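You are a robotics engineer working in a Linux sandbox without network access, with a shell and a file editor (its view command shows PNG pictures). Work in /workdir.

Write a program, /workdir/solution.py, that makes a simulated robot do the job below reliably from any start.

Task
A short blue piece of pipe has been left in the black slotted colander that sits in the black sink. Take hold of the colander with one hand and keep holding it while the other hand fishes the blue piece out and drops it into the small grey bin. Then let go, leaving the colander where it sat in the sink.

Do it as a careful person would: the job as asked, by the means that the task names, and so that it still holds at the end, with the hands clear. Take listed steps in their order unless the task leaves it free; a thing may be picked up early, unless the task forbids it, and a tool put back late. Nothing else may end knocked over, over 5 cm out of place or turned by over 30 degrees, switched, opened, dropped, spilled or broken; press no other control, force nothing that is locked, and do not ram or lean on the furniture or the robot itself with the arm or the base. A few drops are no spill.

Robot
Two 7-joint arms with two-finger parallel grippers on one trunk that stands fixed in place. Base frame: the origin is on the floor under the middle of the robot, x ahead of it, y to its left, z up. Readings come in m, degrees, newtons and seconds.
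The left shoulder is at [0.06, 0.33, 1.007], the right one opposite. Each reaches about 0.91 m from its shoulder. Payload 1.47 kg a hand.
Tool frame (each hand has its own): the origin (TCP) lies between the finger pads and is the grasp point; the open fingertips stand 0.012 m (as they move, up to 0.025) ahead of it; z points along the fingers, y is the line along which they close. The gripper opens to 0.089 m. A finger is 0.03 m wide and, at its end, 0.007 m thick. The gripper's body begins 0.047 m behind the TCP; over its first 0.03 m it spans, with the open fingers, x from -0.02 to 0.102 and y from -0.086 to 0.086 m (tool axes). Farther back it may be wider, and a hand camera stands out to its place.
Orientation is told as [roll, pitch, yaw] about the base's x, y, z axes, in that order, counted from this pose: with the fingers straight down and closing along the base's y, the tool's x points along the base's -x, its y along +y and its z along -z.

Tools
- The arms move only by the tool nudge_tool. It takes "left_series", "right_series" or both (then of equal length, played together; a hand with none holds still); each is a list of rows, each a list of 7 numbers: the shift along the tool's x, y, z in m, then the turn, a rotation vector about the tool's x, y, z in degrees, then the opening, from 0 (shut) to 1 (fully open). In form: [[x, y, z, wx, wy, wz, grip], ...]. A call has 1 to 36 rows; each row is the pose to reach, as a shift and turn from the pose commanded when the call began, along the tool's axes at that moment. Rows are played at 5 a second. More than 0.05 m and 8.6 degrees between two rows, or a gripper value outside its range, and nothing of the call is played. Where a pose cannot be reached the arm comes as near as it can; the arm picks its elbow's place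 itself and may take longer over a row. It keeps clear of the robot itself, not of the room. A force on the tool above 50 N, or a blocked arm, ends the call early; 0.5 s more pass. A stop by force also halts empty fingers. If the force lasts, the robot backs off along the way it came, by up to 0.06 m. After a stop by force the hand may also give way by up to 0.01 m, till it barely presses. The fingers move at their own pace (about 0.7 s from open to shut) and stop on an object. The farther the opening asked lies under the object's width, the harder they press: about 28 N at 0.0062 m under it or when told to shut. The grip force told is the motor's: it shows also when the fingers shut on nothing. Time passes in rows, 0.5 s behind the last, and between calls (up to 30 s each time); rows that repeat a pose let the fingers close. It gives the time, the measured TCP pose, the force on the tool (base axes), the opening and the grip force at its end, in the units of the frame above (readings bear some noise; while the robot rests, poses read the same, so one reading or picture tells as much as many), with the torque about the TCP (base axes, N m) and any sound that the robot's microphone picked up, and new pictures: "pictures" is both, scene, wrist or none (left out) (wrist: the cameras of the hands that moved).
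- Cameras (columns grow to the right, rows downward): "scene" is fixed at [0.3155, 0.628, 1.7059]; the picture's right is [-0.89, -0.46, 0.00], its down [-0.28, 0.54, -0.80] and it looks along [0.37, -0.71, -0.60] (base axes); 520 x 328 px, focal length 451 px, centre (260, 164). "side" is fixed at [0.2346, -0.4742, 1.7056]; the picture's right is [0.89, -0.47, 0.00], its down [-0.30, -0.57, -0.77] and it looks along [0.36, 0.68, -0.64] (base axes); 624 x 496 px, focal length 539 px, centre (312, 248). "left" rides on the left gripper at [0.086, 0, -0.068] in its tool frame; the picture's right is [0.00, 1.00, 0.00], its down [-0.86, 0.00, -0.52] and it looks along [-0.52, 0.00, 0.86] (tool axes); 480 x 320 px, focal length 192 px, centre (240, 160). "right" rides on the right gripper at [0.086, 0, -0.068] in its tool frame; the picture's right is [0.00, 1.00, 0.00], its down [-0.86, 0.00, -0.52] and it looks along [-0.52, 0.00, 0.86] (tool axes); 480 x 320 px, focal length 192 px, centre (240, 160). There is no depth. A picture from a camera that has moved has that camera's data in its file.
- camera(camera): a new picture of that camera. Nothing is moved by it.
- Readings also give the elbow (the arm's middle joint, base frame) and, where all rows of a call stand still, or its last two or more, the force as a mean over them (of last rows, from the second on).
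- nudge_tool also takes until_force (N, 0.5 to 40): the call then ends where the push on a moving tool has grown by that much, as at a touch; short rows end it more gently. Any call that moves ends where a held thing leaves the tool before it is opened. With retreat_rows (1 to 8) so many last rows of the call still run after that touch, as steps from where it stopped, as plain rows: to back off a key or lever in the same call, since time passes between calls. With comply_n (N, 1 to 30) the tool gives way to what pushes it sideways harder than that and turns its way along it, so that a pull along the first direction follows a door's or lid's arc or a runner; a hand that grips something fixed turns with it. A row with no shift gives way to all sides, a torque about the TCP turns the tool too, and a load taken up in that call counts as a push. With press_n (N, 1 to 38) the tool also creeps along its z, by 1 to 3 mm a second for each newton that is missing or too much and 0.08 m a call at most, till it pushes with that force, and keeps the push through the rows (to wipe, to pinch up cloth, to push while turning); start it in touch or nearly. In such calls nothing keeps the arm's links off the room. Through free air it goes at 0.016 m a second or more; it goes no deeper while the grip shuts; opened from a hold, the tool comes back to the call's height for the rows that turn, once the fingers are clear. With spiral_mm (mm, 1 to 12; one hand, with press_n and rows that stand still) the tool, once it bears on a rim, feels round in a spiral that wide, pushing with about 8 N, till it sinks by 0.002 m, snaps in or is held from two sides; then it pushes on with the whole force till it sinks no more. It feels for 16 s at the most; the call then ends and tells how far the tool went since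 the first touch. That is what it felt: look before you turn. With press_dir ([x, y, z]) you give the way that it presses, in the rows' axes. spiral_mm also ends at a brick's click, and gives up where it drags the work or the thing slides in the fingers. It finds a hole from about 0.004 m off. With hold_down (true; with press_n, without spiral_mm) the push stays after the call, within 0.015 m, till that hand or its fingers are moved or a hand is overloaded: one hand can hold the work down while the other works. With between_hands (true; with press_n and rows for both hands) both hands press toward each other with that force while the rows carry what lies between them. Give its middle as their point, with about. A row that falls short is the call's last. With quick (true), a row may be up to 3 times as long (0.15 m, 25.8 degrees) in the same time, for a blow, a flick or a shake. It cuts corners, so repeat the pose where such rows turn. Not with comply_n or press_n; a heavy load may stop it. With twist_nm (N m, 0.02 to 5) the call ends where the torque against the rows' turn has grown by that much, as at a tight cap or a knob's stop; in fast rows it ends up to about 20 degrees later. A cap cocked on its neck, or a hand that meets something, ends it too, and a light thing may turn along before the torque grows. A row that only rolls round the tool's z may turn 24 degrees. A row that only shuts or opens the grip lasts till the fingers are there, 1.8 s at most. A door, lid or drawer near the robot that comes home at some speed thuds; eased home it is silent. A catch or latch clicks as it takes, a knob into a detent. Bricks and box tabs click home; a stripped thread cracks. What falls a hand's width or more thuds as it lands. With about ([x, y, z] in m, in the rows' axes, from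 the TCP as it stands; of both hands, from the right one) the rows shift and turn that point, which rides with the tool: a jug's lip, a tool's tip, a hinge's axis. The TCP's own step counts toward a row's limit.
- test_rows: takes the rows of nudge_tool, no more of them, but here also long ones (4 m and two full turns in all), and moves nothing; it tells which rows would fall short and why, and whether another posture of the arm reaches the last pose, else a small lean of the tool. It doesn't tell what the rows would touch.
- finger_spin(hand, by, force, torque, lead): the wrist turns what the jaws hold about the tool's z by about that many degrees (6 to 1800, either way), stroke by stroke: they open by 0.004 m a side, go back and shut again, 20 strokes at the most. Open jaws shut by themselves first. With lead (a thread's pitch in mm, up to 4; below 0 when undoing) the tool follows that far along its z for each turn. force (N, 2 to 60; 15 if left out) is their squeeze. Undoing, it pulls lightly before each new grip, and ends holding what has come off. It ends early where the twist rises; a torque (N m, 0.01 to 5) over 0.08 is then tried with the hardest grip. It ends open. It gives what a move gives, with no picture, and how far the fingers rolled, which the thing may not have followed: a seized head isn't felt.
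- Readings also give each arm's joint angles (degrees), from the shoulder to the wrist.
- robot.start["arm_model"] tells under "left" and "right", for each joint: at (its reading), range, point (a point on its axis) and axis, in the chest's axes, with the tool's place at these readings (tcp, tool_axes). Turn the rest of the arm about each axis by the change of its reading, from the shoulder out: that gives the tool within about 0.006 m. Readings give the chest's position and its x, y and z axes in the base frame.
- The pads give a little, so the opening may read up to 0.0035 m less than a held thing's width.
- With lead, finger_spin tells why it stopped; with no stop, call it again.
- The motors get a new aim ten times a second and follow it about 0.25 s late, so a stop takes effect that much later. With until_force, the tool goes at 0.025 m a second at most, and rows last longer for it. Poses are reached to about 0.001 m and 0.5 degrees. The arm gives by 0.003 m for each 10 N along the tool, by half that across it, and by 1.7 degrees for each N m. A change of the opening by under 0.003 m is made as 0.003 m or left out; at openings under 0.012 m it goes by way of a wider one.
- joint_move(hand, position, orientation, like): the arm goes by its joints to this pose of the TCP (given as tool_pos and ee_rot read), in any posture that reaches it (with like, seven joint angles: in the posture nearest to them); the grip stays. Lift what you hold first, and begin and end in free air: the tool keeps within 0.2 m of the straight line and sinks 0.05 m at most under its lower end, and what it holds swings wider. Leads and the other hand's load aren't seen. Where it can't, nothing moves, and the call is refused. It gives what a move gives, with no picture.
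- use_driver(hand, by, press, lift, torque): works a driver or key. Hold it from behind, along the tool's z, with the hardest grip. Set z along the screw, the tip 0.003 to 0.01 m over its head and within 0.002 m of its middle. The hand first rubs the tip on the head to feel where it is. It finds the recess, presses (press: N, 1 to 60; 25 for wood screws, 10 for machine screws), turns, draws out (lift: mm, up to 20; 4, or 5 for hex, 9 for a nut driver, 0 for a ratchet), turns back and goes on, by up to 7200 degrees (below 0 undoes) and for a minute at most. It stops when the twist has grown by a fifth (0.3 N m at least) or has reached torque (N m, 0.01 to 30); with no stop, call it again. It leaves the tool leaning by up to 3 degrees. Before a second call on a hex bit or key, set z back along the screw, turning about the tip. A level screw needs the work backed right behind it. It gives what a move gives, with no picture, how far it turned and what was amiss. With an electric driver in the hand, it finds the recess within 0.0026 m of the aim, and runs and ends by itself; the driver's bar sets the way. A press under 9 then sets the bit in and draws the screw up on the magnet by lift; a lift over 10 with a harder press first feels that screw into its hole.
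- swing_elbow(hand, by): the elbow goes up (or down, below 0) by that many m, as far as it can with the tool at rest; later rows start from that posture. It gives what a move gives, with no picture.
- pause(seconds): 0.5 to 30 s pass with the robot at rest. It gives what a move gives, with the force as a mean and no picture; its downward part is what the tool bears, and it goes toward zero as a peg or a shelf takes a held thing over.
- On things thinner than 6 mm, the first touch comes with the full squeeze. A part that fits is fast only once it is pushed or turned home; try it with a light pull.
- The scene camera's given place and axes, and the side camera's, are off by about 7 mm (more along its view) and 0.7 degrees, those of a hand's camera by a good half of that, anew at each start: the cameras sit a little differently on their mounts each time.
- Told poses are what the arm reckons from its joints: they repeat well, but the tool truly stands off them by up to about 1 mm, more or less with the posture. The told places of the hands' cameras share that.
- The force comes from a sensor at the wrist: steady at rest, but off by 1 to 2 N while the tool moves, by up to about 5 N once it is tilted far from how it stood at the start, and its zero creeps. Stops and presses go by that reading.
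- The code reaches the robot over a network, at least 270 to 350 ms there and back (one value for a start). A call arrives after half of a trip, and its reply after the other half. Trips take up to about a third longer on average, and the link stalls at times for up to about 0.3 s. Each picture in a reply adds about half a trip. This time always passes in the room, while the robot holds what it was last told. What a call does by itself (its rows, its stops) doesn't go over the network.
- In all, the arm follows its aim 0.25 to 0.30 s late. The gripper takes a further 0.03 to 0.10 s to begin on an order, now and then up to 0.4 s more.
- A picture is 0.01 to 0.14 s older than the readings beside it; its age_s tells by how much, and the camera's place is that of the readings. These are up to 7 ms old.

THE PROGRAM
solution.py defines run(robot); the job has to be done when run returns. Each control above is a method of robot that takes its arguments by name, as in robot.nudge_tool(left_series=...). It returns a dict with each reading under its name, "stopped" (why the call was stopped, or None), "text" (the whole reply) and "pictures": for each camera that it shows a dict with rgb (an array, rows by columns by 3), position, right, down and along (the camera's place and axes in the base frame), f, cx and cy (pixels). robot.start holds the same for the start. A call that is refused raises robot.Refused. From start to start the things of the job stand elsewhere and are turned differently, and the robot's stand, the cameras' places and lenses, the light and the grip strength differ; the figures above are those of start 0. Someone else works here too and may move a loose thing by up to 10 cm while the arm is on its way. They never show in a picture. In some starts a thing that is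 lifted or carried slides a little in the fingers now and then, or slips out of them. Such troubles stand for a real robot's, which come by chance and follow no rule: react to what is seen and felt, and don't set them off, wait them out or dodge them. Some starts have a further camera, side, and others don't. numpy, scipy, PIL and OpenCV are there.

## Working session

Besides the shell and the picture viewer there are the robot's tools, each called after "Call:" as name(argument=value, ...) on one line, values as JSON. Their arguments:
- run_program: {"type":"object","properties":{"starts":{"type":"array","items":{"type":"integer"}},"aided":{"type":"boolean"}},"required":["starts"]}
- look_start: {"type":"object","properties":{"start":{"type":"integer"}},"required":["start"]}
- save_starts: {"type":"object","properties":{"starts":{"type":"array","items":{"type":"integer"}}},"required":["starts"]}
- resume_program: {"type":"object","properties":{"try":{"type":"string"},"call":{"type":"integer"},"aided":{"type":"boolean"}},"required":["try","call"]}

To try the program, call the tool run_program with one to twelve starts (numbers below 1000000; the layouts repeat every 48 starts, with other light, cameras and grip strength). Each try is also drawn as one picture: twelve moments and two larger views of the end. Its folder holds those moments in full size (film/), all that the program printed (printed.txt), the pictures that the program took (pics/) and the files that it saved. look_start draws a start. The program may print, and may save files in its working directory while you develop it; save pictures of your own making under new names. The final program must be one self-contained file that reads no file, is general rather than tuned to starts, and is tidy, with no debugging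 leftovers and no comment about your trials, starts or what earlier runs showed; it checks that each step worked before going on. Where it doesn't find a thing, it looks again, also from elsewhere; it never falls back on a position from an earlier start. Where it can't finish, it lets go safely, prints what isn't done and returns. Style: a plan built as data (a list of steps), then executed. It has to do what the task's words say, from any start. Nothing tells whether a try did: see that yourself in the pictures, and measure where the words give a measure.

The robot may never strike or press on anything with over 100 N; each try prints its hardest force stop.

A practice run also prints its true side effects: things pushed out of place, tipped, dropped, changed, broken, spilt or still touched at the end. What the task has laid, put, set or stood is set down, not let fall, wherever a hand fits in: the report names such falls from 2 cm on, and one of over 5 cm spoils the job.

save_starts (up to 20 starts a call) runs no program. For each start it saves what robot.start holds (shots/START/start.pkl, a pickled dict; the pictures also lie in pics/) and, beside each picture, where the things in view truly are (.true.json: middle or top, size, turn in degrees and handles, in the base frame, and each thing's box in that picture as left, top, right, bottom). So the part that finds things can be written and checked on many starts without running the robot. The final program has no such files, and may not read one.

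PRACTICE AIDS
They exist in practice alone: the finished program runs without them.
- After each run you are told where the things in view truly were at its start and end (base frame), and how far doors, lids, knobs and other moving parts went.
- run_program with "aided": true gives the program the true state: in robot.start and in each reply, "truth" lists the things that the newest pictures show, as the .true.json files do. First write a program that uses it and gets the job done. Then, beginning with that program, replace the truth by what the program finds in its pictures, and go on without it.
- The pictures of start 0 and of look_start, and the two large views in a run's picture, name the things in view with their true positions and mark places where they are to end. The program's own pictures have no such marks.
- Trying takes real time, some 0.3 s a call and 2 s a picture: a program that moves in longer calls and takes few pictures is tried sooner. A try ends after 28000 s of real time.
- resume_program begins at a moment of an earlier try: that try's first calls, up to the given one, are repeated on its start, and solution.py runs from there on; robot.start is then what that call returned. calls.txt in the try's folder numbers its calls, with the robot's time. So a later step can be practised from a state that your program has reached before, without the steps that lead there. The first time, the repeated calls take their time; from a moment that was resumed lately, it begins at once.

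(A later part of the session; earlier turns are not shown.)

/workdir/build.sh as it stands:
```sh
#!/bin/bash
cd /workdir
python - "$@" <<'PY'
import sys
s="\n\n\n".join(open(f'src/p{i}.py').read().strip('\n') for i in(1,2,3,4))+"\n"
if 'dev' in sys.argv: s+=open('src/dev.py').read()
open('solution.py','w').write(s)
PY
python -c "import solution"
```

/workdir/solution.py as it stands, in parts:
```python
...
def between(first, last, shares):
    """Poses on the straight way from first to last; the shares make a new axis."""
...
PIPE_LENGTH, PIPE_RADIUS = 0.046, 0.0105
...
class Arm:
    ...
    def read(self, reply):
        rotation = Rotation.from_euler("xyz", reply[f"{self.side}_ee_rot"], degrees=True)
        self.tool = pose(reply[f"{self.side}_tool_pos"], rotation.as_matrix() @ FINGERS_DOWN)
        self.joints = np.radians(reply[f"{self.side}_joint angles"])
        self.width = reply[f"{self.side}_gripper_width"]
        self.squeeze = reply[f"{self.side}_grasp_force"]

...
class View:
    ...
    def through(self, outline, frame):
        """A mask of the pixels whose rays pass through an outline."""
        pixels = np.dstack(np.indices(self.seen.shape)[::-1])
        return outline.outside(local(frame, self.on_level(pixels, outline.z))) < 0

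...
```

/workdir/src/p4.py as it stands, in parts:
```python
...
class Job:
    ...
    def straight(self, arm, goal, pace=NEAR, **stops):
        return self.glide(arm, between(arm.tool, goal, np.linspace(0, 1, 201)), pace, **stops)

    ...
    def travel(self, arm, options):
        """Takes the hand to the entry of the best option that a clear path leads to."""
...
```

```bash
cd /workdir && cat src/p3.py
```

```text
# ---------------------------------------------------------------------- grasps and paths

HOLD_OPENING, HOLD_DEPTH, HOLD_RISE = 0.028, 0.012, 0.045
DEEP_RISE, SHALLOW_RISE, PICK_GAP = 0.150, 0.085, 0.0025
LEAST_MARGIN = 0.2


class Room:
    """Where the sink, the colander and the bin were last seen."""

    def __init__(self):
        self.sink = self.colander = self.bin = None

    @property
    def colander_middle(self):
        return self.colander[:3, 3] + COLANDER_FLOOR * Z

    @property
    def bin_middle(self):
        return self.bin[:3, 3] + BIN_FLOOR * Z

    def distance(self, points, floors=True):
        """How far the points are from the nearest thing; floors tells for which of them the floors
        count. The back of the sink and of the bench, where other things stand, is taken as solid."""
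        z, own = points[..., 2], local(self.sink, points)
        mouth, body = SINK_MOUTH.outside(own), SINK_BODY.outside(own)
        colander = COLANDER_RIM.outside(local(self.colander, points))
        floor = np.minimum(prism(body, z, BENCH_TOP, COLANDER_FLOOR), prism(BENCH.outside(own), z, 0.0, BENCH_TOP))
        return np.minimum.reduce([
            np.where(floors, floor, np.inf),
            prism(np.maximum(SINK_FLANGE.outside(own), -mouth), z, SINK_FLANGE.z - 0.012, SINK_FLANGE.z),
            prism(np.maximum(body, -mouth), z, BENCH_TOP, SINK_BODY.z),
            prism(np.abs(colander) - WALL / 2, z, SINK_FLOOR, COLANDER_RIM.z),
            prism(np.abs(BIN_RIM.outside(local(self.bin, points))) - WALL / 2, z, BENCH_TOP, BIN_RIM.z),
            prism(np.maximum(own[..., 1] + 0.085, np.maximum(mouth, -colander)), z, SINK_FLOOR, 1.165),
            prism(own[..., 1] - 0.06, z, BENCH_TOP, 1.03),
            np.minimum(own[..., 0] - SIDE_WALL - SIDE_WALL_SKEW * own[..., 1], CABINET - own[..., 0]),
            np.minimum(np.hypot(points[..., 0], points[..., 1]) - TRUNK_RADIUS, z - STAND_TOP)])

    def surfaces(self, view):
        """By name, the surfaces on which the pipe could lie: each one's height and the area of
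        the picture that shows it. Outlines without a name stand for outer walls, which hide."""
        outlines = (
            ("colander", COLANDER_FLOOR, COLANDER_RIM, self.colander),
            (None, None, replace(COLANDER_RIM, z=COLANDER_FLOOR), self.colander),
            ("sink", SINK_FLOOR, SINK_MOUTH, self.sink),
            ("flange", SINK_FLANGE.z, SINK_FLANGE, self.sink),
            (None, None, replace(SINK_BODY, z=SINK_FLOOR), self.sink),
            ("bin", BIN_FLOOR, BIN_RIM, self.bin),
            (None, None, BIN_FOOT, self.bin),
            (None, None, BENCH, self.sink @ flat_pose(0, 0.06 - BENCH.half_y, 0)),
            ("bench", BENCH_TOP, BENCH, self.sink))
        surfaces, covered = {}, np.zeros(view.seen.shape, bool)
        for name, height, outline, frame in outlines:
            if name and view.position[2] < height + PIPE_LENGTH:
                continue
            area = view.through(outline, frame) & ~covered
            covered |= area
            if name:
                floor = replace(outline.grown(0.02), z=height + PIPE_RADIUS)
                surfaces[name] = height, area & view.through(floor, frame)
        return surfaces


@dataclass
class Options:
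    """Ways to do one thing with a hand: the free pose where each straight approach begins,
    its goal, the jaws' opening on the way, and a cost."""
    entry: np.ndarray
    goal: np.ndarray
    opening: np.ndarray
    cost: np.ndarray

    def __len__(self):
        return len(self.cost)

    def __getitem__(self, index):
        return Options(self.entry[index], self.goal[index], self.opening[index], self.cost[index])

    def relative(self):
        """The same options, with their costs counted from the cheapest one."""
        return replace(self, cost=self.cost - self.cost.min(initial=np.inf))

    @staticmethod
    def from_above(goals, rise, opening, cost):
        return Options(shifted(goals, np.multiply.outer(rise, Z)), goals, np.full(len(goals), opening),
                       np.zeros(len(goals)) + cost)

    @staticmethod
    def join(parts):
        return Options(*(np.concatenate([getattr(part, name) for part in parts])
                         for name in ("entry", "goal", "opening", "cost")))


def worry(margins):
    """The cost of a margin, told as a share of the margin that is wanted."""
    return np.exp(-4 * np.maximum(margins, -1)) + np.maximum(-margins, 0) * 100


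def lowest(rotations, balls):
    """How far under the TCP the balls reach at these orientations (below 0)."""
    return (rotations[:, 2] @ balls[:, :3].T - balls[:, 3]).min(1)


def ways_to_hold(colander):
    """Pinches of the colander's walls, with the hand leaning along the wall."""
    parts = []
    for side in (0, 90, 180, 270):
        half, depth = np.roll((COLANDER_RIM.half_x, COLANDER_RIM.half_y), side // 90)
        along, lean, flip = grid(np.linspace(-1, 1, 9) * (half - 0.04), range(-65, 66, 5), (0, 180))
        rotations = turn(Y, lean) @ turn(Z, flip) @ FINGERS_DOWN
        tips = np.outer(along, X) + (0, depth, COLANDER_RIM.z - HOLD_DEPTH)
        goals = colander @ flat_pose(0, 0, side) @ pose(tips - tip_ahead(WALL) * rotations[..., 2], rotations)
        parts.append(Options.from_above(goals, HOLD_RISE, HOLD_OPENING, 0.0))
    return Options.join(parts)


def ways_to_pick(pipe):
    """Grips on the pipe, whose frame has x along it: across it, or by its ends."""
    upright = abs(pipe[2, 0]) > 0.7
    floor = pipe[2, 3] - (PIPE_LENGTH / 2 if upright else PIPE_RADIUS)
    rise = DEEP_RISE if abs(floor - COLANDER_FLOOR) < 0.02 else SHALLOW_RISE
    across = np.add.outer((0, 180), (-24, -12, 0, 12, 24)).ravel()
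    by_ends = np.add.outer((90, 270), (-8, 0, 8)).ravel()
    if upright:
        grips = [(2 * PIPE_RADIUS, 0.042, range(0, 360, 15), (-10, 0, 10), 0.0)]
    else:
        grips = [(2 * PIPE_RADIUS, 0.042, across, (-14, -7, 0, 7, 14), 0.0),
                 (2 * PIPE_RADIUS, 0.032, (-8, 0, 8, 172, 180, 188), (-20, -14, -7, 0, 7, 14, 20), 0.25),
                 (PIPE_LENGTH, 0.064, by_ends, (-5, 0, 5), 0.05),
                 (PIPE_LENGTH, 0.056, (90, 270), (-10, -5, 0, 5, 10), 0.3)]
    parts = []
    for width, opening, yaws, rolls, cost in grips:
        yaw, lean, roll, offset = grid(yaws, range(-54, 55, 6), rolls, (-0.012, -0.006, 0, 0.006, 0.012))
        rotations = turn(Z, yaw_of(pipe) + yaw) @ turn(Y, lean) @ turn(X, roll) @ FINGERS_DOWN
        under = lowest(rotations, np.vstack([hand_balls(width), hand_balls(opening)]))
        middle = pipe[:3, 3] - offset[:, None] * rotations[..., 0]
        ahead = np.maximum((middle[:, 2] + under - floor - PICK_GAP) / rotations[:, 2, 2],
                           tip_ahead(width) - 0.014)
        goals = pose(middle - ahead[:, None] * rotations[..., 2], rotations)
        skew = 0 if upright else np.abs((yaw + 45) % 90 - 45)
        cost += (worry((tip_ahead(width) - ahead + 0.001) / 0.007) + (skew / 70) ** 2
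                 + (roll / 70) ** 2 + (offset / 0.015) ** 4)
        parts.append(Options.from_above(goals, rise, opening, cost))
    return Options.join(parts)


def ways_to_rake(pipe, stroke):
    """Places for the shut fingertips from which a level stroke takes the pipe along: behind it
    or, for a stroke along its length, also on top of it."""
    way = stroke / np.linalg.norm(stroke)
    low, top = COLANDER_FLOOR + 0.006, COLANDER_FLOOR + 2 * PIPE_RADIUS - 0.004
    if abs(way @ pipe[:3, 0]) > 0.7:
        spots = ((PIPE_LENGTH / 2 + 0.01, low, 0.0), (0.012, top, 0.1), (0.0, top, 0.15), (-0.01, top, 0.3))
    else:
        spots = ((PIPE_RADIUS + 0.01, low, 0.0), (PIPE_RADIUS + 0.003, low, 0.3))
    toward, lean, twist = grid(range(0, 360, 10), range(10, 61, 10), range(0, 360, 30))
    rotations, fingers = leaning(toward, lean, twist), np.vstack([finger_balls(0.0, -1), finger_balls(0.0, 1)])
    undersides = fingers[:, :3] @ rotations.swapaxes(1, 2) - np.outer(fingers[:, 3], Z)
    shares = np.exp(-undersides[..., 2:] / 0.002)
    touch = (undersides * shares).sum(1) / shares.sum(1)
    return Options.join([
        Options.from_above(pose(np.r_[pipe[:2, 3], height] - behind * way - touch, rotations),
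                           DEEP_RISE, 0.0, cost + (lean / 200) ** 2)
        for behind, height, cost in spots])


def pipe_balls(pipe):
    centres = place(pipe, np.outer((-1, 0, 1), X) * (PIPE_LENGTH / 2 - 0.007))
    return np.c_[centres, np.full(3, PIPE_RADIUS + 0.002)]


def leaning(toward, lean, twist):
    """Orientations with the fingers down, the wrist tipped toward a compass direction."""
    return turn(Z, toward) @ turn(Y, lean) @ turn(Z, twist) @ FINGERS_DOWN


def ways_to_drop(spot, rise, held, opening):
    """Poses that have the pipe (held: its pose in the tool frame) just over a spot on a floor."""
    toward, lean, twist, height = grid(range(0, 360, 15), (10, 20, 30, 40, 50), range(0, 360, 30),
                                       (0.005, 0.014, 0.024))
    rotations = leaning(toward, lean, twist)
    under = lowest(rotations, np.vstack([hand_balls(opening), pipe_balls(held)]))
    positions = spot - rotations @ held[:3, 3]
    positions[:, 2] = spot[2] + height - under
    fall = positions[:, 2] + lowest(rotations, pipe_balls(held)) - spot[2]
    return Options.from_above(pose(positions, rotations), rise - height, opening,
                              (fall / 0.035) ** 2 + (lean / 200) ** 2)


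def ways_to_see(room, target, distance, opening):
    """Poses from which the hand's camera looks down on a point, with nothing in between."""
    toward, slope, twist, off_centre = grid(range(0, 360, 30), (4, 14, 26), range(0, 360, 20), (0, 14, 28))
    sight = leaning(toward, slope, twist)
    rotations = sight @ turn(Y, CAMERA_LEAN - off_centre)
    eyes = target - distance * sight[..., 2]
    goals = pose(eyes - rotations @ CAMERA_AT, rotations)
    line = target + np.linspace(0.15, 1, 18)[:, None] * (eyes - target)[:, None]
    cost = (worry(room.distance(line, floors=False).min(1) / 0.02) + worry(room.distance(goals[:, :3, 3]) / 0.1)
            + (slope / 60) ** 2 + (off_centre / 100) ** 2)
    return Options.from_above(goals, 0.0, opening, cost)


def curves(first, last, long_way, bends, shares):
    """Smooth paths between two poses. The tool's z swings the short way and the tool twists
    about it, the short or the long way; three sine waves (bends) are laid over that."""
    axis = np.cross(first[:3, 2], last[..., :3, 2])
    angle = np.arccos(np.clip(last[..., :3, 2] @ first[:3, 2], -1, 1))
    swing = axis / np.sinc(angle / np.pi)[..., None]
    rest = (from_rotvec(swing) @ first[:3, :3]).swapaxes(-1, -2) @ last[..., :3, :3]
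    twist = np.degrees(np.arctan2(rest[..., 1, 0], rest[..., 0, 0]))
    twist = twist - np.copysign(360, twist) * long_way
    waves = np.sin(np.pi * np.outer(shares, (1, 2, 3))) @ bends
    positions = first[:3, 3] + shares[:, None] * (last[..., None, :3, 3] - first[:3, 3]) + waves[..., :3]
    rotations = (from_rotvec(waves[..., 3:]) @ from_rotvec(shares[:, None] * swing[..., None, :])
                 @ first[:3, :3] @ turn(Z, twist[..., None] * shares))
    return pose(positions, rotations)


class Planner:
    """Chooses among options and finds paths for one arm, clear of the room and of the other arm."""

    def __init__(self, room, arm, other=None, load=None):
        self.room, self.arm = room, arm
        self.other = other and other.balls(other.joints, hand_balls(other.width))
        self.load = np.zeros((0, 4)) if load is None else pipe_balls(load)
        self.random = np.random.default_rng(0)

    def hand(self, opening):
        return np.vstack([self.load, hand_balls(opening)])

    def hand_margin(self, poses, opening, floors=False):
        """The hand's margin to the room. The fingers may come nearer than the palm, and may
        touch a floor unless floors is set."""
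        hand = self.hand(opening)
        gaps = self.room.distance(place(poses, hand[:, :3]), floors | (hand[:, 2] < -0.06)) - hand[:, 3]
        return (gaps / np.interp(hand[:, 2], (-0.2, -0.07, 0.0), (0.04, 0.022, 0.014))).min(-1)

    def arm_margins(self, joints, misses, opening):
        """Margins of the links to the room, of the arm to itself and to the other arm, of the
        joints, and of reach."""
        centres, radii = self.arm.balls(joints, self.hand(opening))
        links, lower = len(LINK_BALLS), np.flatnonzero(BELOW_WRIST)
        margins = [
            (self.room.distance(centres[..., 2:links, :]) - radii[2:links]).min(-1) / 0.07,
            spacing(centres[..., -2:, :], radii[-2:], centres[..., lower, :], radii[lower]) / 0.04,
            self.arm.spare_angle(joints) / 20, 2 - misses / 0.004]
        if self.other:
            margins.append(spacing(centres, radii, *self.other) / 0.06)
        return np.stack(margins, -1)

    def hand_margins(self, options, poses):
        """The least margin of each option's hand at its poses (the last axis before the pose)."""
        margins = np.zeros(poses.shape[:-3])
        for opening in np.unique(options.opening):
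            chosen = options.opening == opening
            margins[chosen] = self.hand_margin(poses[chosen], opening).min(-1)
        return margins

    def with_room_for(self, options, stroke):
        """The options whose hand and arm stay clear and in reach all through a stroke from the goal."""
        for shift in np.outer((1.0, 0.0, 0.5, 0.25, 0.75), stroke):
            poses = shifted(options.goal, shift)
            options = options[(self.hand_margins(options, poses[:, None]) > LEAST_MARGIN)
                              & (self.arm.spare_reach(poses) > 0.002)]
        options, joints, _ = self.rank(options)
        if not len(options):
            return options
        strokes = between(options.goal, shifted(options.goal, stroke), (0.25, 0.5, 0.75, 1.0))
        margins = np.c_[self.arm_margins(*self.arm.follow(strokes, joints[:, 1]), 0.0).min(1),
                        self.hand_margins(options, strokes)]
        options.cost += worry(margins).sum(1)
        return options[margins.min(1) > LEAST_MARGIN].relative()

    def with_best_entries(self, options):
        """The options with each entry moved aside, and its wrist tipped toward the shoulder,
        as far as clearance and reach call for."""
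        goals = options.goal[:, None]
        rise = options.entry[:, None, 2:3, 3] - goals[..., 2:3, 3]
        back = goals[..., :3, 2] / goals[..., 2:3, 2] - Z
        aside = np.vstack([np.zeros(3), turn(Z, np.arange(0, 360, 45)) @ X * 0.25])
        positions = goals[..., :3, 3] + rise * (Z + 0.5 * back + aside)
        axes = np.cross(Z, self.arm.shoulder - positions)
        axes /= np.linalg.norm(axes, axis=-1, keepdims=True)
        entries = pose(positions, goals[..., :3, :3])
        for _ in range(6):
            short = (self.arm.spare_reach(entries) < 0.015) & (rise[..., 0] > HOLD_RISE + 0.01)
            entries[short, :3, :3] = from_rotvec(np.radians(5) * axes[short]) @ entries[short, :3, :3]
        gaps = self.hand_margins(options, between(entries, goals, np.linspace(0, 1, 9)))
        gaps[self.arm.spare_reach(entries) < 0.002] = 0
        costs = worry(gaps) + worry(self.arm.spare_reach(entries) / 0.008) + 0.3 * (aside ** 2).sum(1)
        best = np.arange(len(options)), costs.argmin(1)
        chosen = Options(entries[best], options.goal, options.opening, options.cost + costs[best])
        return chosen[gaps[best] > LEAST_MARGIN]

    def rank(self, options, keep=240):
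        """The options that can be done, best first, with the arm's joints at entry and goal
        and whether the tool twists the long way to get there."""
        options = options[(self.arm.spare_reach(options.goal) > 0.002) & (options.cost < 1.0)]
        gaps = self.hand_margins(options, options.goal[:, None])
        order = np.argsort(options.cost + worry(gaps) + self.rough_cost(options))
        sweep = order[gaps[order] > LEAST_MARGIN][:keep]
        options = self.with_best_entries(options[sweep]) if len(sweep) else options[sweep]
        options, long_way = Options.join([options, options]), np.repeat((0, 1), len(options))
        if not len(options):
            return options, np.zeros((0, 2, 7)), long_way
        paths = np.hstack([curves(self.arm.tool, options.entry, long_way, np.zeros((3, 6)), np.linspace(0, 1, 15)[1:]),
                           between(options.entry, options.goal, (0.5, 1.0))])
        joints, misses = (a[:, (-3, -1)] for a in self.arm.follow(paths, self.arm.joints))
        margins = self.arm_margins(joints, misses, options.opening.max()).min(1)
        options.cost = options.cost + worry(margins).sum(1) + 0.01 * np.abs(joints[:, 0] - self.arm.joints).sum(1)
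        order = [i for i in np.argsort(options.cost) if margins[i].min() > LEAST_MARGIN]
        return options[order], joints[order], long_way[order]

    def rough_cost(self, options):
        """A quick guess at the arm's part of the cost: little reach to spare, the camera
        turned toward the shoulder, or the wrist near the other arm."""
        goals = options.goal
        outward = goals[:, :3, 3] - self.arm.shoulder
        facing = (goals[:, :3, 0] * outward).sum(1) / np.linalg.norm(outward, axis=1)
        cost = worry(self.arm.spare_reach(goals) / 0.015) + 0.3 * np.maximum(-facing, 0) ** 2
        if self.other:
            palm = PALM_BALLS[[0, 7, 11]]
            cost += worry(spacing(place(goals, palm[:, :3]), palm[:, 3], *self.other) / 0.08)
        return cost

    def route(self, option, long_way):
        """A path to the option's entry from which its goal is in reach, or None. Paths are
        drawn at random, again and again round the best ones so far."""
        shares = np.linspace(0, 1, 31)
        approach = np.tile(between(option.entry, option.goal, (0.5, 1.0)), (80, 1, 1, 1))
        near_ends = np.clip(1.2 - 4 * np.minimum(shares, 1 - shares), 0, 1)
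        leaving = np.clip(1.2 - 4 * np.r_[shares, 1, 1], 0, 1)[:, None]
        size = np.clip(gap(self.arm.tool, option.entry)[0], 0.1, 0.4)
        mean, spread = np.zeros((3, 6)), np.outer((1.0, 0.5, 0.25), (0.3 * size,) * 3 + (0.3,) * 3)
        best_cost, best_margin, best_bends = np.inf, 0.0, None
        for attempt in range(12):
            bends = mean + spread * self.random.standard_normal((len(approach), 3, 6))
            bends[0] = mean
            paths = curves(self.arm.tool, option.entry, long_way, bends, shares)
            joints, misses = self.arm.follow(np.hstack([paths, approach]), self.arm.joints)
            hand = self.hand_margin(paths, option.opening, floors=True) / (2.5 - 1.5 * near_ends)
            margins = np.dstack([self.arm_margins(joints, misses, option.opening), hand[:, [*range(31), -1, -1]]])
            margins += leaving * np.maximum(0.5 - margins[:, :1], 0)
            costs = (worry(margins).mean(1).sum(1) + worry(margins.min(1)).sum(1)
                     + 0.2 * np.linalg.norm(np.diff(paths[..., :3, 3], axis=1), axis=2).sum(1)
                     + 0.02 * np.abs(np.diff(joints, axis=1)).sum((1, 2)))
            order = np.argsort(costs)
            if costs[order[0]] < best_cost:
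                best_cost, best_margin, best_bends = costs[order[0]], margins[order[0]].min(), bends[order[0]]
            if attempt >= 4 and best_margin > 0.7:
                break
            mean, spread = bends[order[:10]].mean(0), 0.6 * bends[order[:10]].std(0) + 0.3 * spread
        if best_margin < LEAST_MARGIN:
            return None
        return curves(self.arm.tool, option.entry, long_way, best_bends, np.linspace(0, 1, 401))
```

```bash
cd /workdir && cat src/p4.py
```

```text
# ------------------------------------------------------------------------------- the job

TRAVEL, CARRY, NEAR, CREEP, FEEL = 0.035, 0.025, 0.015, 0.005, 0.002
TURN_PER_ROW, ROWS_PER_CALL = 7.0, 24
VIEW_OPENING = 0.064
SURE, LIKELY = 0.62, 0.45
AWKWARD_GRIP = 1.2

# How much better than in the colander a blue spot has to fit before it is taken for the pipe.
DOUBT = {"colander": 0.0, "bin": 0.1, "sink": 0.25, "flange": 0.25, "bench": 0.2}

# Where both hands go, from where they stood at first, for another look at the room: shift, yaw.
LOOKOUTS = [((-0.04, 0.0, 0.03), 0), ((0.0, 0.0, 0.03), 30), ((0.0, 0.0, 0.03), -30), ((0.05, 0.0, 0.03), 0)]

# Spots that are looked over, in the sink's frame, when the pipe has got away.
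HIDING_PLACES = [(0.13, 0.03, SINK_FLOOR), (-0.06, 0.13, SINK_FLOOR), (0.15, 0.26, BENCH_TOP),
                 (-0.2, 0.26, BENCH_TOP), (-0.06, -0.12, SINK_FLOOR)]


class Setback(Exception):
    """A step did not work."""


@dataclass
class Sighting:
    """The pipe's pose, how well that fits the picture, and what it lies on."""
    pose: np.ndarray
    fit: float
    on: str


class Job:
    """The robot, what it knows of the room, and the steps of the job."""

    def __init__(self, robot):
        self.robot, self.room = robot, Room()
        self.arms = {side: Arm(side, robot.start) for side in ("left", "right")}
        pictures = robot.start["pictures"]
        self.mounts = {side: mount_error(pictures[side], arm.tool) for side, arm in self.arms.items()}
        self.fixed_cameras = [camera for camera in pictures if camera not in self.arms]
        self.first_poses = {arm: arm.tool for arm in self.arms.values()}
        self.lookouts = itertools.cycle(LOOKOUTS)
        self.sink_views = []
        self.fisher, self.holder = self.arms.values()
        self.exits = {}             # for a hand that is down among things, the way back out
        self.pipe = None            # the latest sighting of the pipe
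        self.load = None            # the pipe's pose in the tool frame while it is held
        self.failed_grips = 0
        self.release_opening = None
        self.drop = None
        self.colander_sat = None

    # Moving

    def nudge(self, arm, rows, **stops):
        """Plays the rows with the arm's opening, and tells why they were stopped, if they were."""
        rows = np.c_[rows, np.full(len(rows), min(arm.opening / FULL_OPENING, 1.0))]
        reply = self.robot.nudge_tool(**{f"{arm.side}_series": rows.tolist()}, **stops)
        for each in self.arms.values():
            each.read(reply)
        return reply["stopped"]

    def set_jaws(self, arm, opening):
        arm.opening = opening
        self.nudge(arm, np.zeros((2, 6)))

    def glide(self, arm, path, pace, **stops):
        """Follows a finely sampled path at a pace (m a row), starting and ending gently."""
        lengths = np.linalg.norm(np.diff(path[:, :3, 3], axis=0), axis=1)
        angles = np.linalg.norm(to_rotvec(path[:-1, :3, :3].swapaxes(1, 2) @ path[1:, :3, :3]), axis=1)
        progress = np.r_[0, np.cumsum(np.maximum(lengths / pace, np.degrees(angles) / TURN_PER_ROW))]
        marks = np.linspace(0, progress[-1], int(progress[-1] / ROWS_PER_CALL) + 2)
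        for first, last in zip(marks, marks[1:]):
            count = np.arange(1, int(last - first) + 4)
            speeds = np.minimum(np.minimum(count, count[::-1]), 3)
            wanted = first + (last - first) * np.cumsum(speeds) / speeds.sum()
            indices = np.round(np.interp(wanted, progress, np.arange(len(path)))).astype(int)
            steps = np.linalg.inv(arm.tool) @ path[indices]
            stopped = self.nudge(arm, np.c_[steps[:, :3, 3], np.degrees(to_rotvec(steps[:, :3, :3]))], **stops)
            if stopped:
                return stopped
        return None

    def straight(self, arm, goal, pace=NEAR, **stops):
        return self.glide(arm, between(arm.tool, goal, np.linspace(0, 1, 201)), pace, **stops)

    def reach_in(self, arm, entry, goal, force, pace=CREEP):
        """Feels the way down to a goal, and tells why it stopped short, if it did."""
        self.exits[arm] = entry
        return self.straight(arm, goal, pace, until_force=force)

    def back_out(self, arm, pace=NEAR):
        if arm in self.exits:
            stopped = self.straight(arm, self.exits[arm], pace)
            if stopped:
                raise Setback(f"the {arm.side} hand was stopped on its way up: {stopped}")
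            del self.exits[arm]

    def planner(self, arm):
        other = next(each for each in self.arms.values() if each is not arm)
        return Planner(self.room, arm, other, self.load if arm is self.fisher else None)

    def travel(self, arm, options):
        """Takes the hand to the entry of the best option that a clear path leads to."""
        self.back_out(arm)
        planner, loaded = self.planner(arm), arm is self.fisher and self.load is not None
        ranked, _, long_way = planner.rank(options)
        for i in (i for i in (0, 1, 2, 5, 12, 30) if i < len(ranked)):
            option = ranked[i]
            path = planner.route(option, long_way[i])
            if path is not None:
                break
        else:
            raise Setback(f"the {arm.side} hand has no clear way there")
        if not loaded and abs(arm.opening - option.opening) > 0.002:
            self.set_jaws(arm, option.opening)
        stopped = self.glide(arm, path, CARRY if loaded else TRAVEL)
        if stopped or not near(arm.tool, option.entry, 0.01, 5):
            raise Setback(f"the {arm.side} hand did not get there: {stopped or 'it fell short'}")
        return option

    def let_go(self, arm, opening, pace=NEAR):
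        self.set_jaws(arm, opening)
        if arm is self.fisher:
            self.load = None
        self.back_out(arm, pace)

    # Looking

    def views(self, *cameras):
        """New pictures, with the parts that the arms cover left out."""
        views = []
        for camera in cameras:
            picture = self.robot.camera(camera=camera)["pictures"][camera]
            view = View(picture, 1.0 if camera in self.arms else FIXED_CAMERA_WEIGHT)
            if camera in self.arms:
                view.position += self.arms[camera].tool[:3, :3] @ self.mounts[camera]
            for arm in self.arms.values():
                for balls in (finger_balls(arm.width, -1), finger_balls(arm.width, 1), PALM_BALLS[:10]):
                    view.hide(place(arm.tool, balls[:, :3]), balls[:, 3] + 0.002)
                centres, radii = arm.balls(arm.joints, PALM_BALLS[10:12])
                for i in range(len(centres) - 1):
                    view.hide(centres[i:i + 2], radii[i:i + 2])
            if self.load is not None:
                balls = pipe_balls(self.fisher.tool @ self.load)
                view.hide(balls[:, :3], balls[:, 3] + 0.003)
            views.append(view)
        return views

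    def look_down_on(self, arm, target, distance, tried=()):
        """Brings a hand's camera over a point, away from the views already tried."""
        options = ways_to_see(self.room, target, distance, VIEW_OPENING)
        eyes = place(options.goal, CAMERA_AT[None])[:, 0]
        for earlier in tried:
            options.cost += 0.6 * np.exp(-((eyes - earlier.position) ** 2).sum(1) / 0.07 ** 2)
        self.travel(arm, options)
        return self.views(arm.side)[0]

    def see_sink(self, views):
        """The sink is fixed, so the earlier views of it count along with these."""
        self.sink_views += views
        found, score = locate(self.sink_views, SINK_LOOK, flat_pose(0.65, 0, 0), 0.3, 0.5, range(0, 180, 4))
        if score > SURE:
            faces_robot = found[:3, 1] @ found[:3, 3] < 0
            self.room.sink = found if faces_robot else found @ flat_pose(0, 0, 180)
        return score > SURE

    def see_colander(self, views, least=SURE):
        room = self.room
        found, score = locate(views, COLANDER_LOOK, room.sink, 0.1, 0.07, range(-30, 31, 3), room.colander)
        if score > least:
            room.colander = found
        return score > least

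    def see_bin(self, views, look=SHADED_BIN_LOOK):
        room = self.room
        found, score = locate(views, look, room.sink @ flat_pose(0.04, 0.25, 0), 0.36, 0.12,
                              range(0, 180, 6), room.bin, room.sink)
        if score > SURE:
            room.bin = found
        return score > SURE

    def see_pipe(self, views, least=0.35):
        """Notes the best sighting of the pipe in the views, and tells whether there was one."""
        sightings = []
        for view in views:
            for name, (height, area) in self.room.surfaces(view).items():
                for spot in blue_spots(view, area, height):
                    found, fit = fit_pipe(view, area, spot)
                    sightings.append(Sighting(found, fit - DOUBT[name], name))
        best = max(sightings, key=lambda sighting: sighting.fit, default=None)
        self.pipe = best if best and best.fit > least else None
        return self.pipe is not None

    # What is known

    def holds_colander(self):
        arm = self.holder
        return arm.opening == 0 and 0.0015 < arm.width < 0.009 and arm.squeeze > 5

    def holds_pipe(self):
        return self.fisher.opening == 0 and self.fisher.width > 0.012

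    def pipe_in_bin(self):
        return self.pipe is not None and self.pipe.on == "bin"

    def pipe_taken(self):
        return self.holds_pipe() or self.pipe_in_bin()

    def hold_taken(self):
        return self.holds_colander() or self.pipe_in_bin()

    def check_both_grips(self):
        if not self.holds_pipe():
            raise Setback("the pipe slipped out of the fingers")
        if not self.holds_colander():
            raise Setback("the colander slipped out of the fingers")

    # Steps

    def find_things(self):
        views = self.views(*self.arms, *self.fixed_cameras)
        if not (self.see_sink(views) and self.see_colander(views, LIKELY) and self.see_bin(views, BIN_LOOK)):
            shift, yaw = next(self.lookouts)
            for arm, first in self.first_poses.items():
                self.straight(arm, pose(first[:3, 3] + shift, turn(Z, yaw) @ first[:3, :3]))
            raise Setback("they are not all in sight")
        self.fisher, self.holder = sorted(
            self.arms.values(), key=lambda arm: np.linalg.norm(arm.shoulder - self.room.colander_middle))

    def look_into_colander(self):
        tried = []
        for _ in range(3):
            tried.append(self.look_down_on(self.fisher, self.room.colander_middle, 0.30, tried))
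            self.see_sink(tried[-1:])
            if self.see_colander(tried[-1:]) or (len(tried) > 1 and self.see_colander(tried, LIKELY)):
                self.colander_sat = self.room.colander
                return
        raise Setback("its rim is not in sight")

    def find_pipe(self):
        arm, room = self.fisher, self.room
        self.back_out(arm)
        if arm.opening == 0:
            self.let_go(arm, VIEW_OPENING)
        tried = self.views(arm.side)
        if self.see_pipe(tried):
            return
        spots = [room.colander_middle, room.bin_middle, room.colander_middle, *place(room.sink, HIDING_PLACES)]
        if self.see_pipe(tried + self.views(self.holder.side, *self.fixed_cameras), least=0.1):
            spots.insert(0, self.pipe.pose[:3, 3])
        for spot in spots:
            try:
                tried.append(self.look_down_on(arm, spot, 0.30, tried))
            except Setback:
                continue
            if self.see_pipe(tried[-1:]):
                return
        raise Setback("it is nowhere in sight")

    def holds_that_leave_room(self):
        """Ways to hold the colander, each with the cost of fishing and dropping beside it."""
        room = self.room
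        holds, hold_joints, _ = Planner(room, self.holder).rank(ways_to_hold(room.colander))
        holds, load, work = holds[:60], self.load, []
        if load is None:
            work.append(Planner(room, self.fisher).rank(ways_to_pick(self.pipe.pose)))
            load = pose(0.01 * Z, np.eye(3))
        work.append(Planner(room, self.fisher, load=load).rank(
            ways_to_drop(room.bin_middle, SHALLOW_RISE, load, 0.042)))
        holds.cost[:] = 0
        for options, joints, _ in work:
            fisher = self.fisher.balls(joints[:100], hand_balls(VIEW_OPENING))
            for i in range(len(holds)):
                gaps = spacing(*fisher, *self.holder.balls(hold_joints[i, 1], hand_balls(WALL))).min(1)
                holds.cost[i] += (options.cost[:100] + worry(gaps / 0.06)).min(initial=2.0)
        return holds.relative()

    def take_hold(self):
        arm, planned = self.holder, self.room.colander
        if arm.opening == 0:
            self.let_go(arm, HOLD_OPENING, CREEP)
        option = self.travel(arm, self.holds_that_leave_room())
        if not (self.see_colander(self.views(*self.arms), LIKELY) and near(planned, self.room.colander, 0.012, 5)):
            raise Setback("it is not where it was")
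        correction = self.room.colander @ np.linalg.inv(planned)
        self.straight(arm, correction @ option.entry)
        if not self.reach_in(arm, correction @ option.entry, correction @ option.goal, force=7):
            self.set_jaws(arm, 0.0)
        if not self.holds_colander():
            self.let_go(arm, HOLD_OPENING, CREEP)
            raise Setback("the fingers missed its wall")

    def pipe_lies_well(self):
        if self.pipe_taken() or self.pipe.on != "colander":
            return True
        grips = self.planner(self.fisher).rank(ways_to_pick(self.pipe.pose))[0]
        return grips.cost.min(initial=np.inf) < AWKWARD_GRIP / max(self.failed_grips, 1)

    def rake_pipe(self):
        """Strokes the pipe toward the colander's middle until it can be gripped."""
        arm = self.fisher
        for _ in range(3):
            ways = turn(Z, yaw_of(self.pipe.pose) + np.arange(0, 360, 90)) @ X
            lengths = np.minimum(ways @ (self.room.colander_middle - self.pipe.pose[:3, 3]), 0.055)
            for i in (i for i in (0, 2, 1, 3) if lengths[i] > 0.02):
                stroke = lengths[i] * ways[i]
                options = self.planner(arm).with_room_for(ways_to_rake(self.pipe.pose, stroke), stroke)
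                if len(options):
                    break
            else:
                return
            option = self.travel(arm, options)
            self.straight(arm, between(option.entry, option.goal, (0.8,))[0])
            on_top = self.reach_in(arm, option.entry, option.goal, force=3, pace=FEEL) and i in (0, 2)
            press = {"press_n": 5, "press_dir": (-arm.tool[2, :3]).tolist()} if on_top else {}
            self.straight(arm, shifted(arm.tool, stroke), CREEP, until_force=10 if on_top else 6, **press)
            self.straight(arm, shifted(arm.tool, 0.02 * Z), CREEP)
            self.find_pipe()
            if self.pipe_lies_well():
                return

    def corrected(self, option, planned):
        """The entry and goal of a grip, moved to where the pipe is seen now. Where a wall hides
        it from the hand's camera, the last sighting stands."""
        view, last = self.views(self.fisher.side)[0], self.pipe
        if self.see_pipe([view]):
            self.pipe.pose = aligned(self.pipe.pose, planned)
        elif share_in_sight(view, self.room.surfaces(view)[last.on][1], last.pose) < 0.75:
            self.pipe = last
        if self.pipe is None or not near(planned, self.pipe.pose, 0.008, 12):
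            raise Setback("it is not where it was")
        return self.pipe.pose @ np.linalg.inv(planned) @ np.array([option.entry, option.goal])

    def grip_pipe(self):
        arm, planned = self.fisher, self.pipe.pose
        self.failed_grips += 1
        option = self.travel(arm, ways_to_pick(planned))
        entry, goal = self.corrected(option, planned)
        self.exits[arm] = entry
        self.straight(arm, between(entry, goal, (0.7,))[0])
        entry, goal = self.corrected(option, planned)
        self.reach_in(arm, entry, goal, force=6)
        self.set_jaws(arm, 0.0)
        if not self.holds_pipe():
            self.let_go(arm, option.opening)
            raise Setback("the fingers missed it")
        self.failed_grips = 0
        self.load, self.release_opening = np.linalg.inv(arm.tool) @ self.pipe.pose, option.opening

    def lift_pipe(self):
        self.check_both_grips()
        self.back_out(self.fisher)
        self.check_both_grips()

    def carry_pipe(self):
        arm, planned = self.fisher, self.room.bin
        option = self.travel(arm, ways_to_drop(self.room.bin_middle, SHALLOW_RISE, self.load, self.release_opening))
        self.check_both_grips()
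        if not (self.see_bin(self.views(arm.side, *self.fixed_cameras)) and near(planned, self.room.bin, 0.015, 10)):
            raise Setback("the bin is not where it was")
        self.drop = shifted(np.array([option.entry, option.goal]), self.room.bin[:3, 3] - planned[:3, 3])

    def drop_pipe(self):
        arm, planned = self.fisher, self.room.bin
        self.reach_in(arm, *self.drop, force=6)
        self.check_both_grips()
        if self.see_bin(self.views(arm.side)) and not near(planned, self.room.bin, 0.02, 15):
            raise Setback("the bin has moved")
        if arm.tool[2, 3] > self.drop[1, 2, 3] + 0.025:
            raise Setback("something is in the way")
        self.let_go(arm, self.release_opening)
        self.check_pipe_in_bin()

    def check_pipe_in_bin(self):
        views = self.views(self.fisher.side)
        if not (self.see_bin(views) and self.see_pipe(views) and self.pipe_in_bin()):
            raise Setback("the pipe is not to be seen in the bin")

    def release_colander(self):
        self.let_go(self.holder, HOLD_OPENING, CREEP)

    def stand_clear(self):
        self.look_down_on(self.holder, self.room.colander_middle, 0.36)
        self.look_down_on(self.fisher, self.room.bin_middle, 0.30)

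    def check_colander(self):
        seen = self.see_colander(self.views(self.holder.side), LIKELY)
        if not (seen and near(self.colander_sat, self.room.colander, 0.02, 10)):
            raise Setback("it is not seen where it sat")

    def give_up(self):
        """Lays the pipe back into the colander, if it is held, and frees both hands."""
        arm = self.fisher
        with contextlib.suppress(Setback, self.robot.Refused):
            if self.holds_pipe():
                option = self.travel(arm, ways_to_drop(self.room.colander_middle, DEEP_RISE, self.load,
                                                       self.release_opening))
                self.reach_in(arm, option.entry, option.goal, force=6)
                self.let_go(arm, self.release_opening)
            self.back_out(arm)
        with contextlib.suppress(Setback, self.robot.Refused):
            self.release_colander()


@dataclass(frozen=True)
class Step:
    """What a step is for, the method that does it, the step to go back to if it fails, how
    often it may fail, and when it is not needed."""
    aim: str
    action: Callable
    back_to: Callable
    tries: int = 4
    unless: Callable = None


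PLAN = [
    Step("find the sink, the colander and the bin", Job.find_things, Job.find_things, tries=5),
    Step("look into the colander", Job.look_into_colander, Job.look_into_colander, tries=2, unless=Job.pipe_taken),
    Step("find the pipe", Job.find_pipe, Job.find_pipe, tries=2, unless=Job.holds_pipe),
    Step("take hold of the colander", Job.take_hold, Job.look_into_colander, unless=Job.hold_taken),
    Step("rake the pipe away from the walls", Job.rake_pipe, Job.find_pipe, unless=Job.pipe_lies_well),
    Step("grip the pipe", Job.grip_pipe, Job.find_pipe, tries=10, unless=Job.pipe_taken),
    Step("lift the pipe out", Job.lift_pipe, Job.find_pipe, tries=6, unless=Job.pipe_in_bin),
    Step("carry the pipe to the bin", Job.carry_pipe, Job.find_pipe, tries=8, unless=Job.pipe_in_bin),
    Step("drop the pipe into the bin", Job.drop_pipe, Job.find_pipe, tries=6, unless=Job.pipe_in_bin),
    Step("let go of the colander", Job.release_colander, Job.release_colander),
    Step("move the hands clear", Job.stand_clear, Job.stand_clear, tries=2),
    Step("confirm that the pipe is in the bin", Job.check_pipe_in_bin, Job.find_pipe, tries=2),
    Step("confirm that the colander is in its place", Job.check_colander, Job.stand_clear, tries=2),
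]


def run(robot):
    job, failures, index = Job(robot), collections.Counter(), 0
    while index < len(PLAN):
        step = PLAN[index]
        try:
            if not (step.unless and step.unless(job)):
                step.action(job)
            index += 1
        except (Setback, robot.Refused) as trouble:
            print(f"Could not {step.aim}: {trouble}.")
            failures[step] += 1
            if failures[step] == step.tries:
                job.give_up()
                print("Not done: " + "; ".join(step.aim for step in PLAN[index:]) + ".")
                return
            index = [step.action for step in PLAN].index(step.back_to)
    print("Done: the pipe is in the bin and the colander is where it sat.")
```

```bash
cd /workdir && python - <<'PY'
import re
p='src/p3.py'; s=open(p).read()
old="""            if name and view.position[2] < height + PIPE_LENGTH:
                continue
            area = view.through(outline, frame) & ~covered
"""
new="""            under_camera = name is None or view.position[2] > height + PIPE_LENGTH
            area = view.through(outline, frame) & ~covered & under_camera
"""
assert old in s
s=s.replace(old,new); open(p,'w').write(s)
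p='src/p4.py'; s=open(p).read()
old="""            option = self.travel(arm, options)
            self.straight(arm, between(option.entry, option.goal, (0.8,))[0])
"""
new="""            option = self.travel(arm, options)
            self.exits[arm] = option.entry
            self.straight(arm, between(option.entry, option.goal, (0.8,))[0])
"""
assert old in s
s=s.replace(old,new); open(p,'w').write(s)
PY
./build.sh && wc -l solution.py && awk 'length>120' solution.py | wc -l && python -m pyflakes solution.py 2>&1 | head
```

```text
1379 solution.py
0
python3.13: No module named pyflakes
```

Call:
run_program(starts=[2000,2001,2002,2003,2004,2005,2006,2007,2008,2009,2010,2011], aided=false)

```text
start 2000: the program ran to its end; ended at 115 s after 51 calls; force stops 0; side effects: none; picture: runs/024_start2000/film.png
truly, at the start (base frame, m): sink colander middle [0.62, -0.31, 1.122], turned 90.0 degrees; pipe offcut middle [0.65, -0.31, 1.076], turned 90.0 degrees; parts bin middle [0.383, -0.254, 0.925], turned 28.0 degrees; flanged sink middle [0.64, -0.25, 1.097], turned 90.0 degrees
truly, at the end (base frame, m): sink colander middle [0.62, -0.31, 1.122], turned 90.0 degrees; pipe offcut middle [0.397, -0.258, 0.915], turned 61.0 degrees; parts bin middle [0.383, -0.254, 0.925], turned 28.0 degrees; flanged sink middle [0.64, -0.25, 1.097], turned 90.0 degrees; foam packing block middle [0.765, -0.19, 1.111]; sink bowl middle [0.64, -0.245, 0.977], turned 90.0 degrees
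Could not grip the pipe: it is not where it was.
Done: the pipe is in the bin and the colander is where it sat.

start 2001: the program ran to its end; ended at 83 s after 42 calls; force stops 0; side effects: none; picture: runs/024_start2001/film.png
truly, at the start (base frame, m): sink colander middle [0.693, 0.113, 1.122], turned 135.0 degrees; pipe offcut middle [0.714, 0.134, 1.076], turned 135.0 degrees; parts bin middle [0.513, -0.079, 0.925], turned -44.0 degrees; flanged sink middle [0.665, 0.17, 1.097], turned 135.0 degrees
truly, at the end (base frame, m): sink colander middle [0.693, 0.11, 1.122], turned 136.0 degrees; pipe offcut middle [0.513, -0.079, 0.915], turned -178.0 degrees; parts bin middle [0.513, -0.079, 0.925], turned -43.0 degrees; flanged sink middle [0.665, 0.17, 1.097], turned 135.0 degrees; foam packing block middle [0.711, 0.3, 1.111]; sink bowl middle [0.661, 0.173, 0.977], turned 135.0 degrees
Done: the pipe is in the bin and the colander is where it sat.

start 2002: the program ran to its end; ended at 86 s after 42 calls; force stops 0; side effects: none; picture: runs/024_start2002/film.png
truly, at the start (base frame, m): sink colander middle [0.693, 0.113, 1.122], turned 135.0 degrees; pipe offcut middle [0.714, 0.134, 1.076], turned 135.0 degrees; parts bin middle [0.465, 0.028, 0.925], turned 58.0 degrees; flanged sink middle [0.665, 0.17, 1.097], turned 135.0 degrees
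truly, at the end (base frame, m): sink colander middle [0.695, 0.11, 1.122], turned 135.0 degrees; pipe offcut middle [0.475, 0.039, 0.915], turned 46.0 degrees; parts bin middle [0.465, 0.028, 0.925], turned 58.0 degrees; flanged sink middle [0.665, 0.17, 1.097], turned 135.0 degrees; sink bowl middle [0.661, 0.173, 0.977], turned 135.0 degrees; foam packing block middle [0.711, 0.3, 1.111]
Done: the pipe is in the bin and the colander is where it sat.

start 2003: the program ran to its end; ended at 101 s after 45 calls; force stops 0; side effects: none; picture: runs/024_start2003/film.png
truly, at the start (base frame, m): sink colander middle [0.67, -0.21, 1.122], turned 90.0 degrees; pipe offcut middle [0.7, -0.21, 1.076], turned 90.0 degrees; parts bin middle [0.425, 0.053, 0.925], turned 12.0 degrees
truly, at the end (base frame, m): sink colander middle [0.67, -0.21, 1.122], turned 90.0 degrees; pipe offcut middle [0.424, 0.051, 0.915], turned -163.0 degrees; parts bin middle [0.425, 0.053, 0.925], turned 12.0 degrees; flanged sink middle [0.69, -0.15, 1.097], turned 90.0 degrees; foam packing block middle [0.815, -0.09, 1.111]; sink bowl middle [0.69, -0.145, 0.977], turned 90.0 degrees; drain kit carton middle [0.75, 0.134, 0.957], turned 90.0 degrees
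Done: the pipe is in the bin and the colander is where it sat.

start 2004: the program ran to its end; ended at 90 s after 44 calls; force stops 0; side effects: none; picture: runs/024_start2004/film.png
truly, at the start (base frame, m): sink colander middle [0.62, -0.21, 1.122], turned 90.0 degrees; pipe offcut middle [0.65, -0.21, 1.076], turned 90.0 degrees; parts bin middle [0.381, -0.123, 0.925], turned 85.0 degrees; flanged sink middle [0.64, -0.15, 1.097], turned 90.0 degrees
truly, at the end (base frame, m): sink colander middle [0.618, -0.21, 1.122], turned 90.0 degrees; pipe offcut middle [0.381, -0.124, 0.915], turned 119.0 degrees; parts bin middle [0.381, -0.123, 0.925], turned 85.0 degrees; flanged sink middle [0.64, -0.15, 1.097], turned 90.0 degrees; foam packing block middle [0.765, -0.09, 1.111]; sink bowl middle [0.64, -0.145, 0.977], turned 90.0 degrees
Done: the pipe is in the bin and the colander is where it sat.

start 2005: the program ran to its end; ended at 115 s after 51 calls; force stops 0; side effects: none; picture: runs/024_start2005/film.png
truly, at the start (base frame, m): sink colander middle [0.62, -0.21, 1.122], turned 90.0 degrees; pipe offcut middle [0.65, -0.21, 1.076], turned 90.0 degrees; parts bin middle [0.379, -0.129, 0.925], turned 116.0 degrees; flanged sink middle [0.64, -0.15, 1.097], turned 90.0 degrees
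truly, at the end (base frame, m): sink colander middle [0.621, -0.209, 1.122], turned 90.0 degrees; pipe offcut middle [0.386, -0.128, 0.915], turned 121.0 degrees; parts bin middle [0.379, -0.129, 0.925], turned 116.0 degrees; flanged sink middle [0.64, -0.15, 1.097], turned 90.0 degrees; foam packing block middle [0.765, -0.09, 1.111]; sink bowl middle [0.64, -0.145, 0.977], turned 90.0 degrees
Could not grip the pipe: it is not where it was.
Done: the pipe is in the bin and the colander is where it sat.

start 2006: the program ran to its end; ended at 100 s after 45 calls; force stops 0; side effects: none; picture: runs/024_start2006/film.png
truly, at the start (base frame, m): sink colander middle [0.67, -0.21, 1.122], turned 90.0 degrees; pipe offcut middle [0.7, -0.21, 1.076], turned 90.0 degrees; parts bin middle [0.43, 0.024, 0.925], turned -67.0 degrees; flanged sink middle [0.69, -0.15, 1.097], turned 90.0 degrees
truly, at the end (base frame, m): sink colander middle [0.668, -0.211, 1.122], turned 89.0 degrees; pipe offcut middle [0.423, 0.027, 0.915], turned 61.0 degrees; parts bin middle [0.43, 0.024, 0.925], turned -67.0 degrees; flanged sink middle [0.69, -0.15, 1.097], turned 90.0 degrees; foam packing block middle [0.815, -0.09, 1.111]; sink bowl middle [0.69, -0.145, 0.977], turned 90.0 degrees; drain kit carton middle [0.75, 0.134, 0.957], turned 90.0 degrees
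Done: the pipe is in the bin and the colander is where it sat.

start 2007: the program ran to its end; ended at 98 s after 45 calls; force stops 0; side effects: none; picture: runs/024_start2007/film.png
truly, at the start (base frame, m): sink colander middle [0.67, -0.26, 1.122], turned 90.0 degrees; pipe offcut middle [0.7, -0.26, 1.076], turned 90.0 degrees; parts bin middle [0.455, 0.075, 0.925], turned -3.0 degrees
truly, at the end (base frame, m): sink colander middle [0.667, -0.26, 1.122], turned 90.0 degrees; pipe offcut middle [0.466, 0.079, 0.915], turned -166.0 degrees; parts bin middle [0.455, 0.075, 0.925], turned -3.0 degrees; flanged sink middle [0.69, -0.2, 1.097], turned 90.0 degrees; foam packing block middle [0.815, -0.14, 1.111]; sink bowl middle [0.69, -0.195, 0.977], turned 90.0 degrees; drain kit carton middle [0.75, 0.084, 0.957], turned 90.0 degrees
Done: the pipe is in the bin and the colander is where it sat.

start 2008: the program ran to its end; ended at 91 s after 43 calls; force stops 0; side effects: none; picture: runs/024_start2008/film.png
truly, at the start (base frame, m): sink colander middle [0.693, 0.255, 1.122], turned 135.0 degrees; pipe offcut middle [0.714, 0.276, 1.076], turned 135.0 degrees; parts bin middle [0.288, 0.34, 0.925], turned 126.0 degrees
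truly, at the end (base frame, m): sink colander middle [0.694, 0.253, 1.122], turned 135.0 degrees; pipe offcut middle [0.293, 0.337, 0.915], turned 87.0 degrees; parts bin middle [0.288, 0.34, 0.925], turned 126.0 degrees; flanged sink middle [0.665, 0.311, 1.097], turned 135.0 degrees; foam packing block middle [0.711, 0.442, 1.111]; sink bowl middle [0.661, 0.315, 0.977], turned 135.0 degrees; drain kit carton middle [0.506, 0.554, 0.957], turned 135.0 degrees
Done: the pipe is in the bin and the colander is where it sat.

start 2009: the program ran to its end; ended at 90 s after 46 calls; force stops 0; side effects: none; picture: runs/024_start2009/film.png
truly, at the start (base frame, m): sink colander middle [0.693, 0.113, 1.122], turned 135.0 degrees; pipe offcut middle [0.714, 0.134, 1.076], turned 135.0 degrees; parts bin middle [0.479, -0.02, 0.925], turned 105.0 degrees
truly, at the end (base frame, m): sink colander middle [0.692, 0.113, 1.122], turned 135.0 degrees; pipe offcut middle [0.499, -0.025, 0.915], turned -168.0 degrees; parts bin middle [0.479, -0.02, 0.925], turned 105.0 degrees; flanged sink middle [0.665, 0.17, 1.097], turned 135.0 degrees; foam packing block middle [0.711, 0.3, 1.111]; sink bowl middle [0.661, 0.173, 0.977], turned 135.0 degrees
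Could not grip the pipe: it is not where it was.
Done: the pipe is in the bin and the colander is where it sat.

start 2010: the program ran to its end; ended at 92 s after 43 calls; force stops 0; side effects: none; picture: runs/024_start2010/film.png
truly, at the start (base frame, m): sink colander middle [0.62, -0.21, 1.122], turned 90.0 degrees; pipe offcut middle [0.65, -0.21, 1.076], turned 90.0 degrees; parts bin middle [0.367, 0.101, 0.925], turned -7.0 degrees; flanged sink middle [0.64, -0.15, 1.097], turned 90.0 degrees
truly, at the end (base frame, m): sink colander middle [0.615, -0.209, 1.122], turned 90.0 degrees; pipe offcut middle [0.381, 0.099, 0.915], turned -180.0 degrees; parts bin middle [0.367, 0.101, 0.925], turned -7.0 degrees; flanged sink middle [0.64, -0.15, 1.097], turned 90.0 degrees; foam packing block middle [0.765, -0.09, 1.111]; sink bowl middle [0.64, -0.145, 0.977], turned 90.0 degrees; drain kit carton middle [0.7, 0.134, 0.957], turned 90.0 degrees
Done: the pipe is in the bin and the colander is where it sat.

start 2011: the program ran to its end; ended at 95 s after 44 calls; force stops 0; side effects: none; picture: runs/024_start2011/film.png
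truly, at the start (base frame, m): sink colander middle [0.62, -0.26, 1.122], turned 90.0 degrees; pipe offcut middle [0.65, -0.26, 1.076], turned 90.0 degrees; parts bin middle [0.37, 0.049, 0.925], turned -104.0 degrees; flanged sink middle [0.64, -0.2, 1.097], turned 90.0 degrees
truly, at the end (base frame, m): sink colander middle [0.618, -0.261, 1.122], turned 89.0 degrees; pipe offcut middle [0.375, 0.049, 0.915], turned -135.0 degrees; parts bin middle [0.37, 0.049, 0.925], turned -104.0 degrees; flanged sink middle [0.64, -0.2, 1.097], turned 90.0 degrees; foam packing block middle [0.765, -0.14, 1.111]; sink bowl middle [0.64, -0.195, 0.977], turned 90.0 degrees; drain kit carton middle [0.7, 0.084, 0.957], turned 90.0 degrees
Done: the pipe is in the bin and the colander is where it sat.
```

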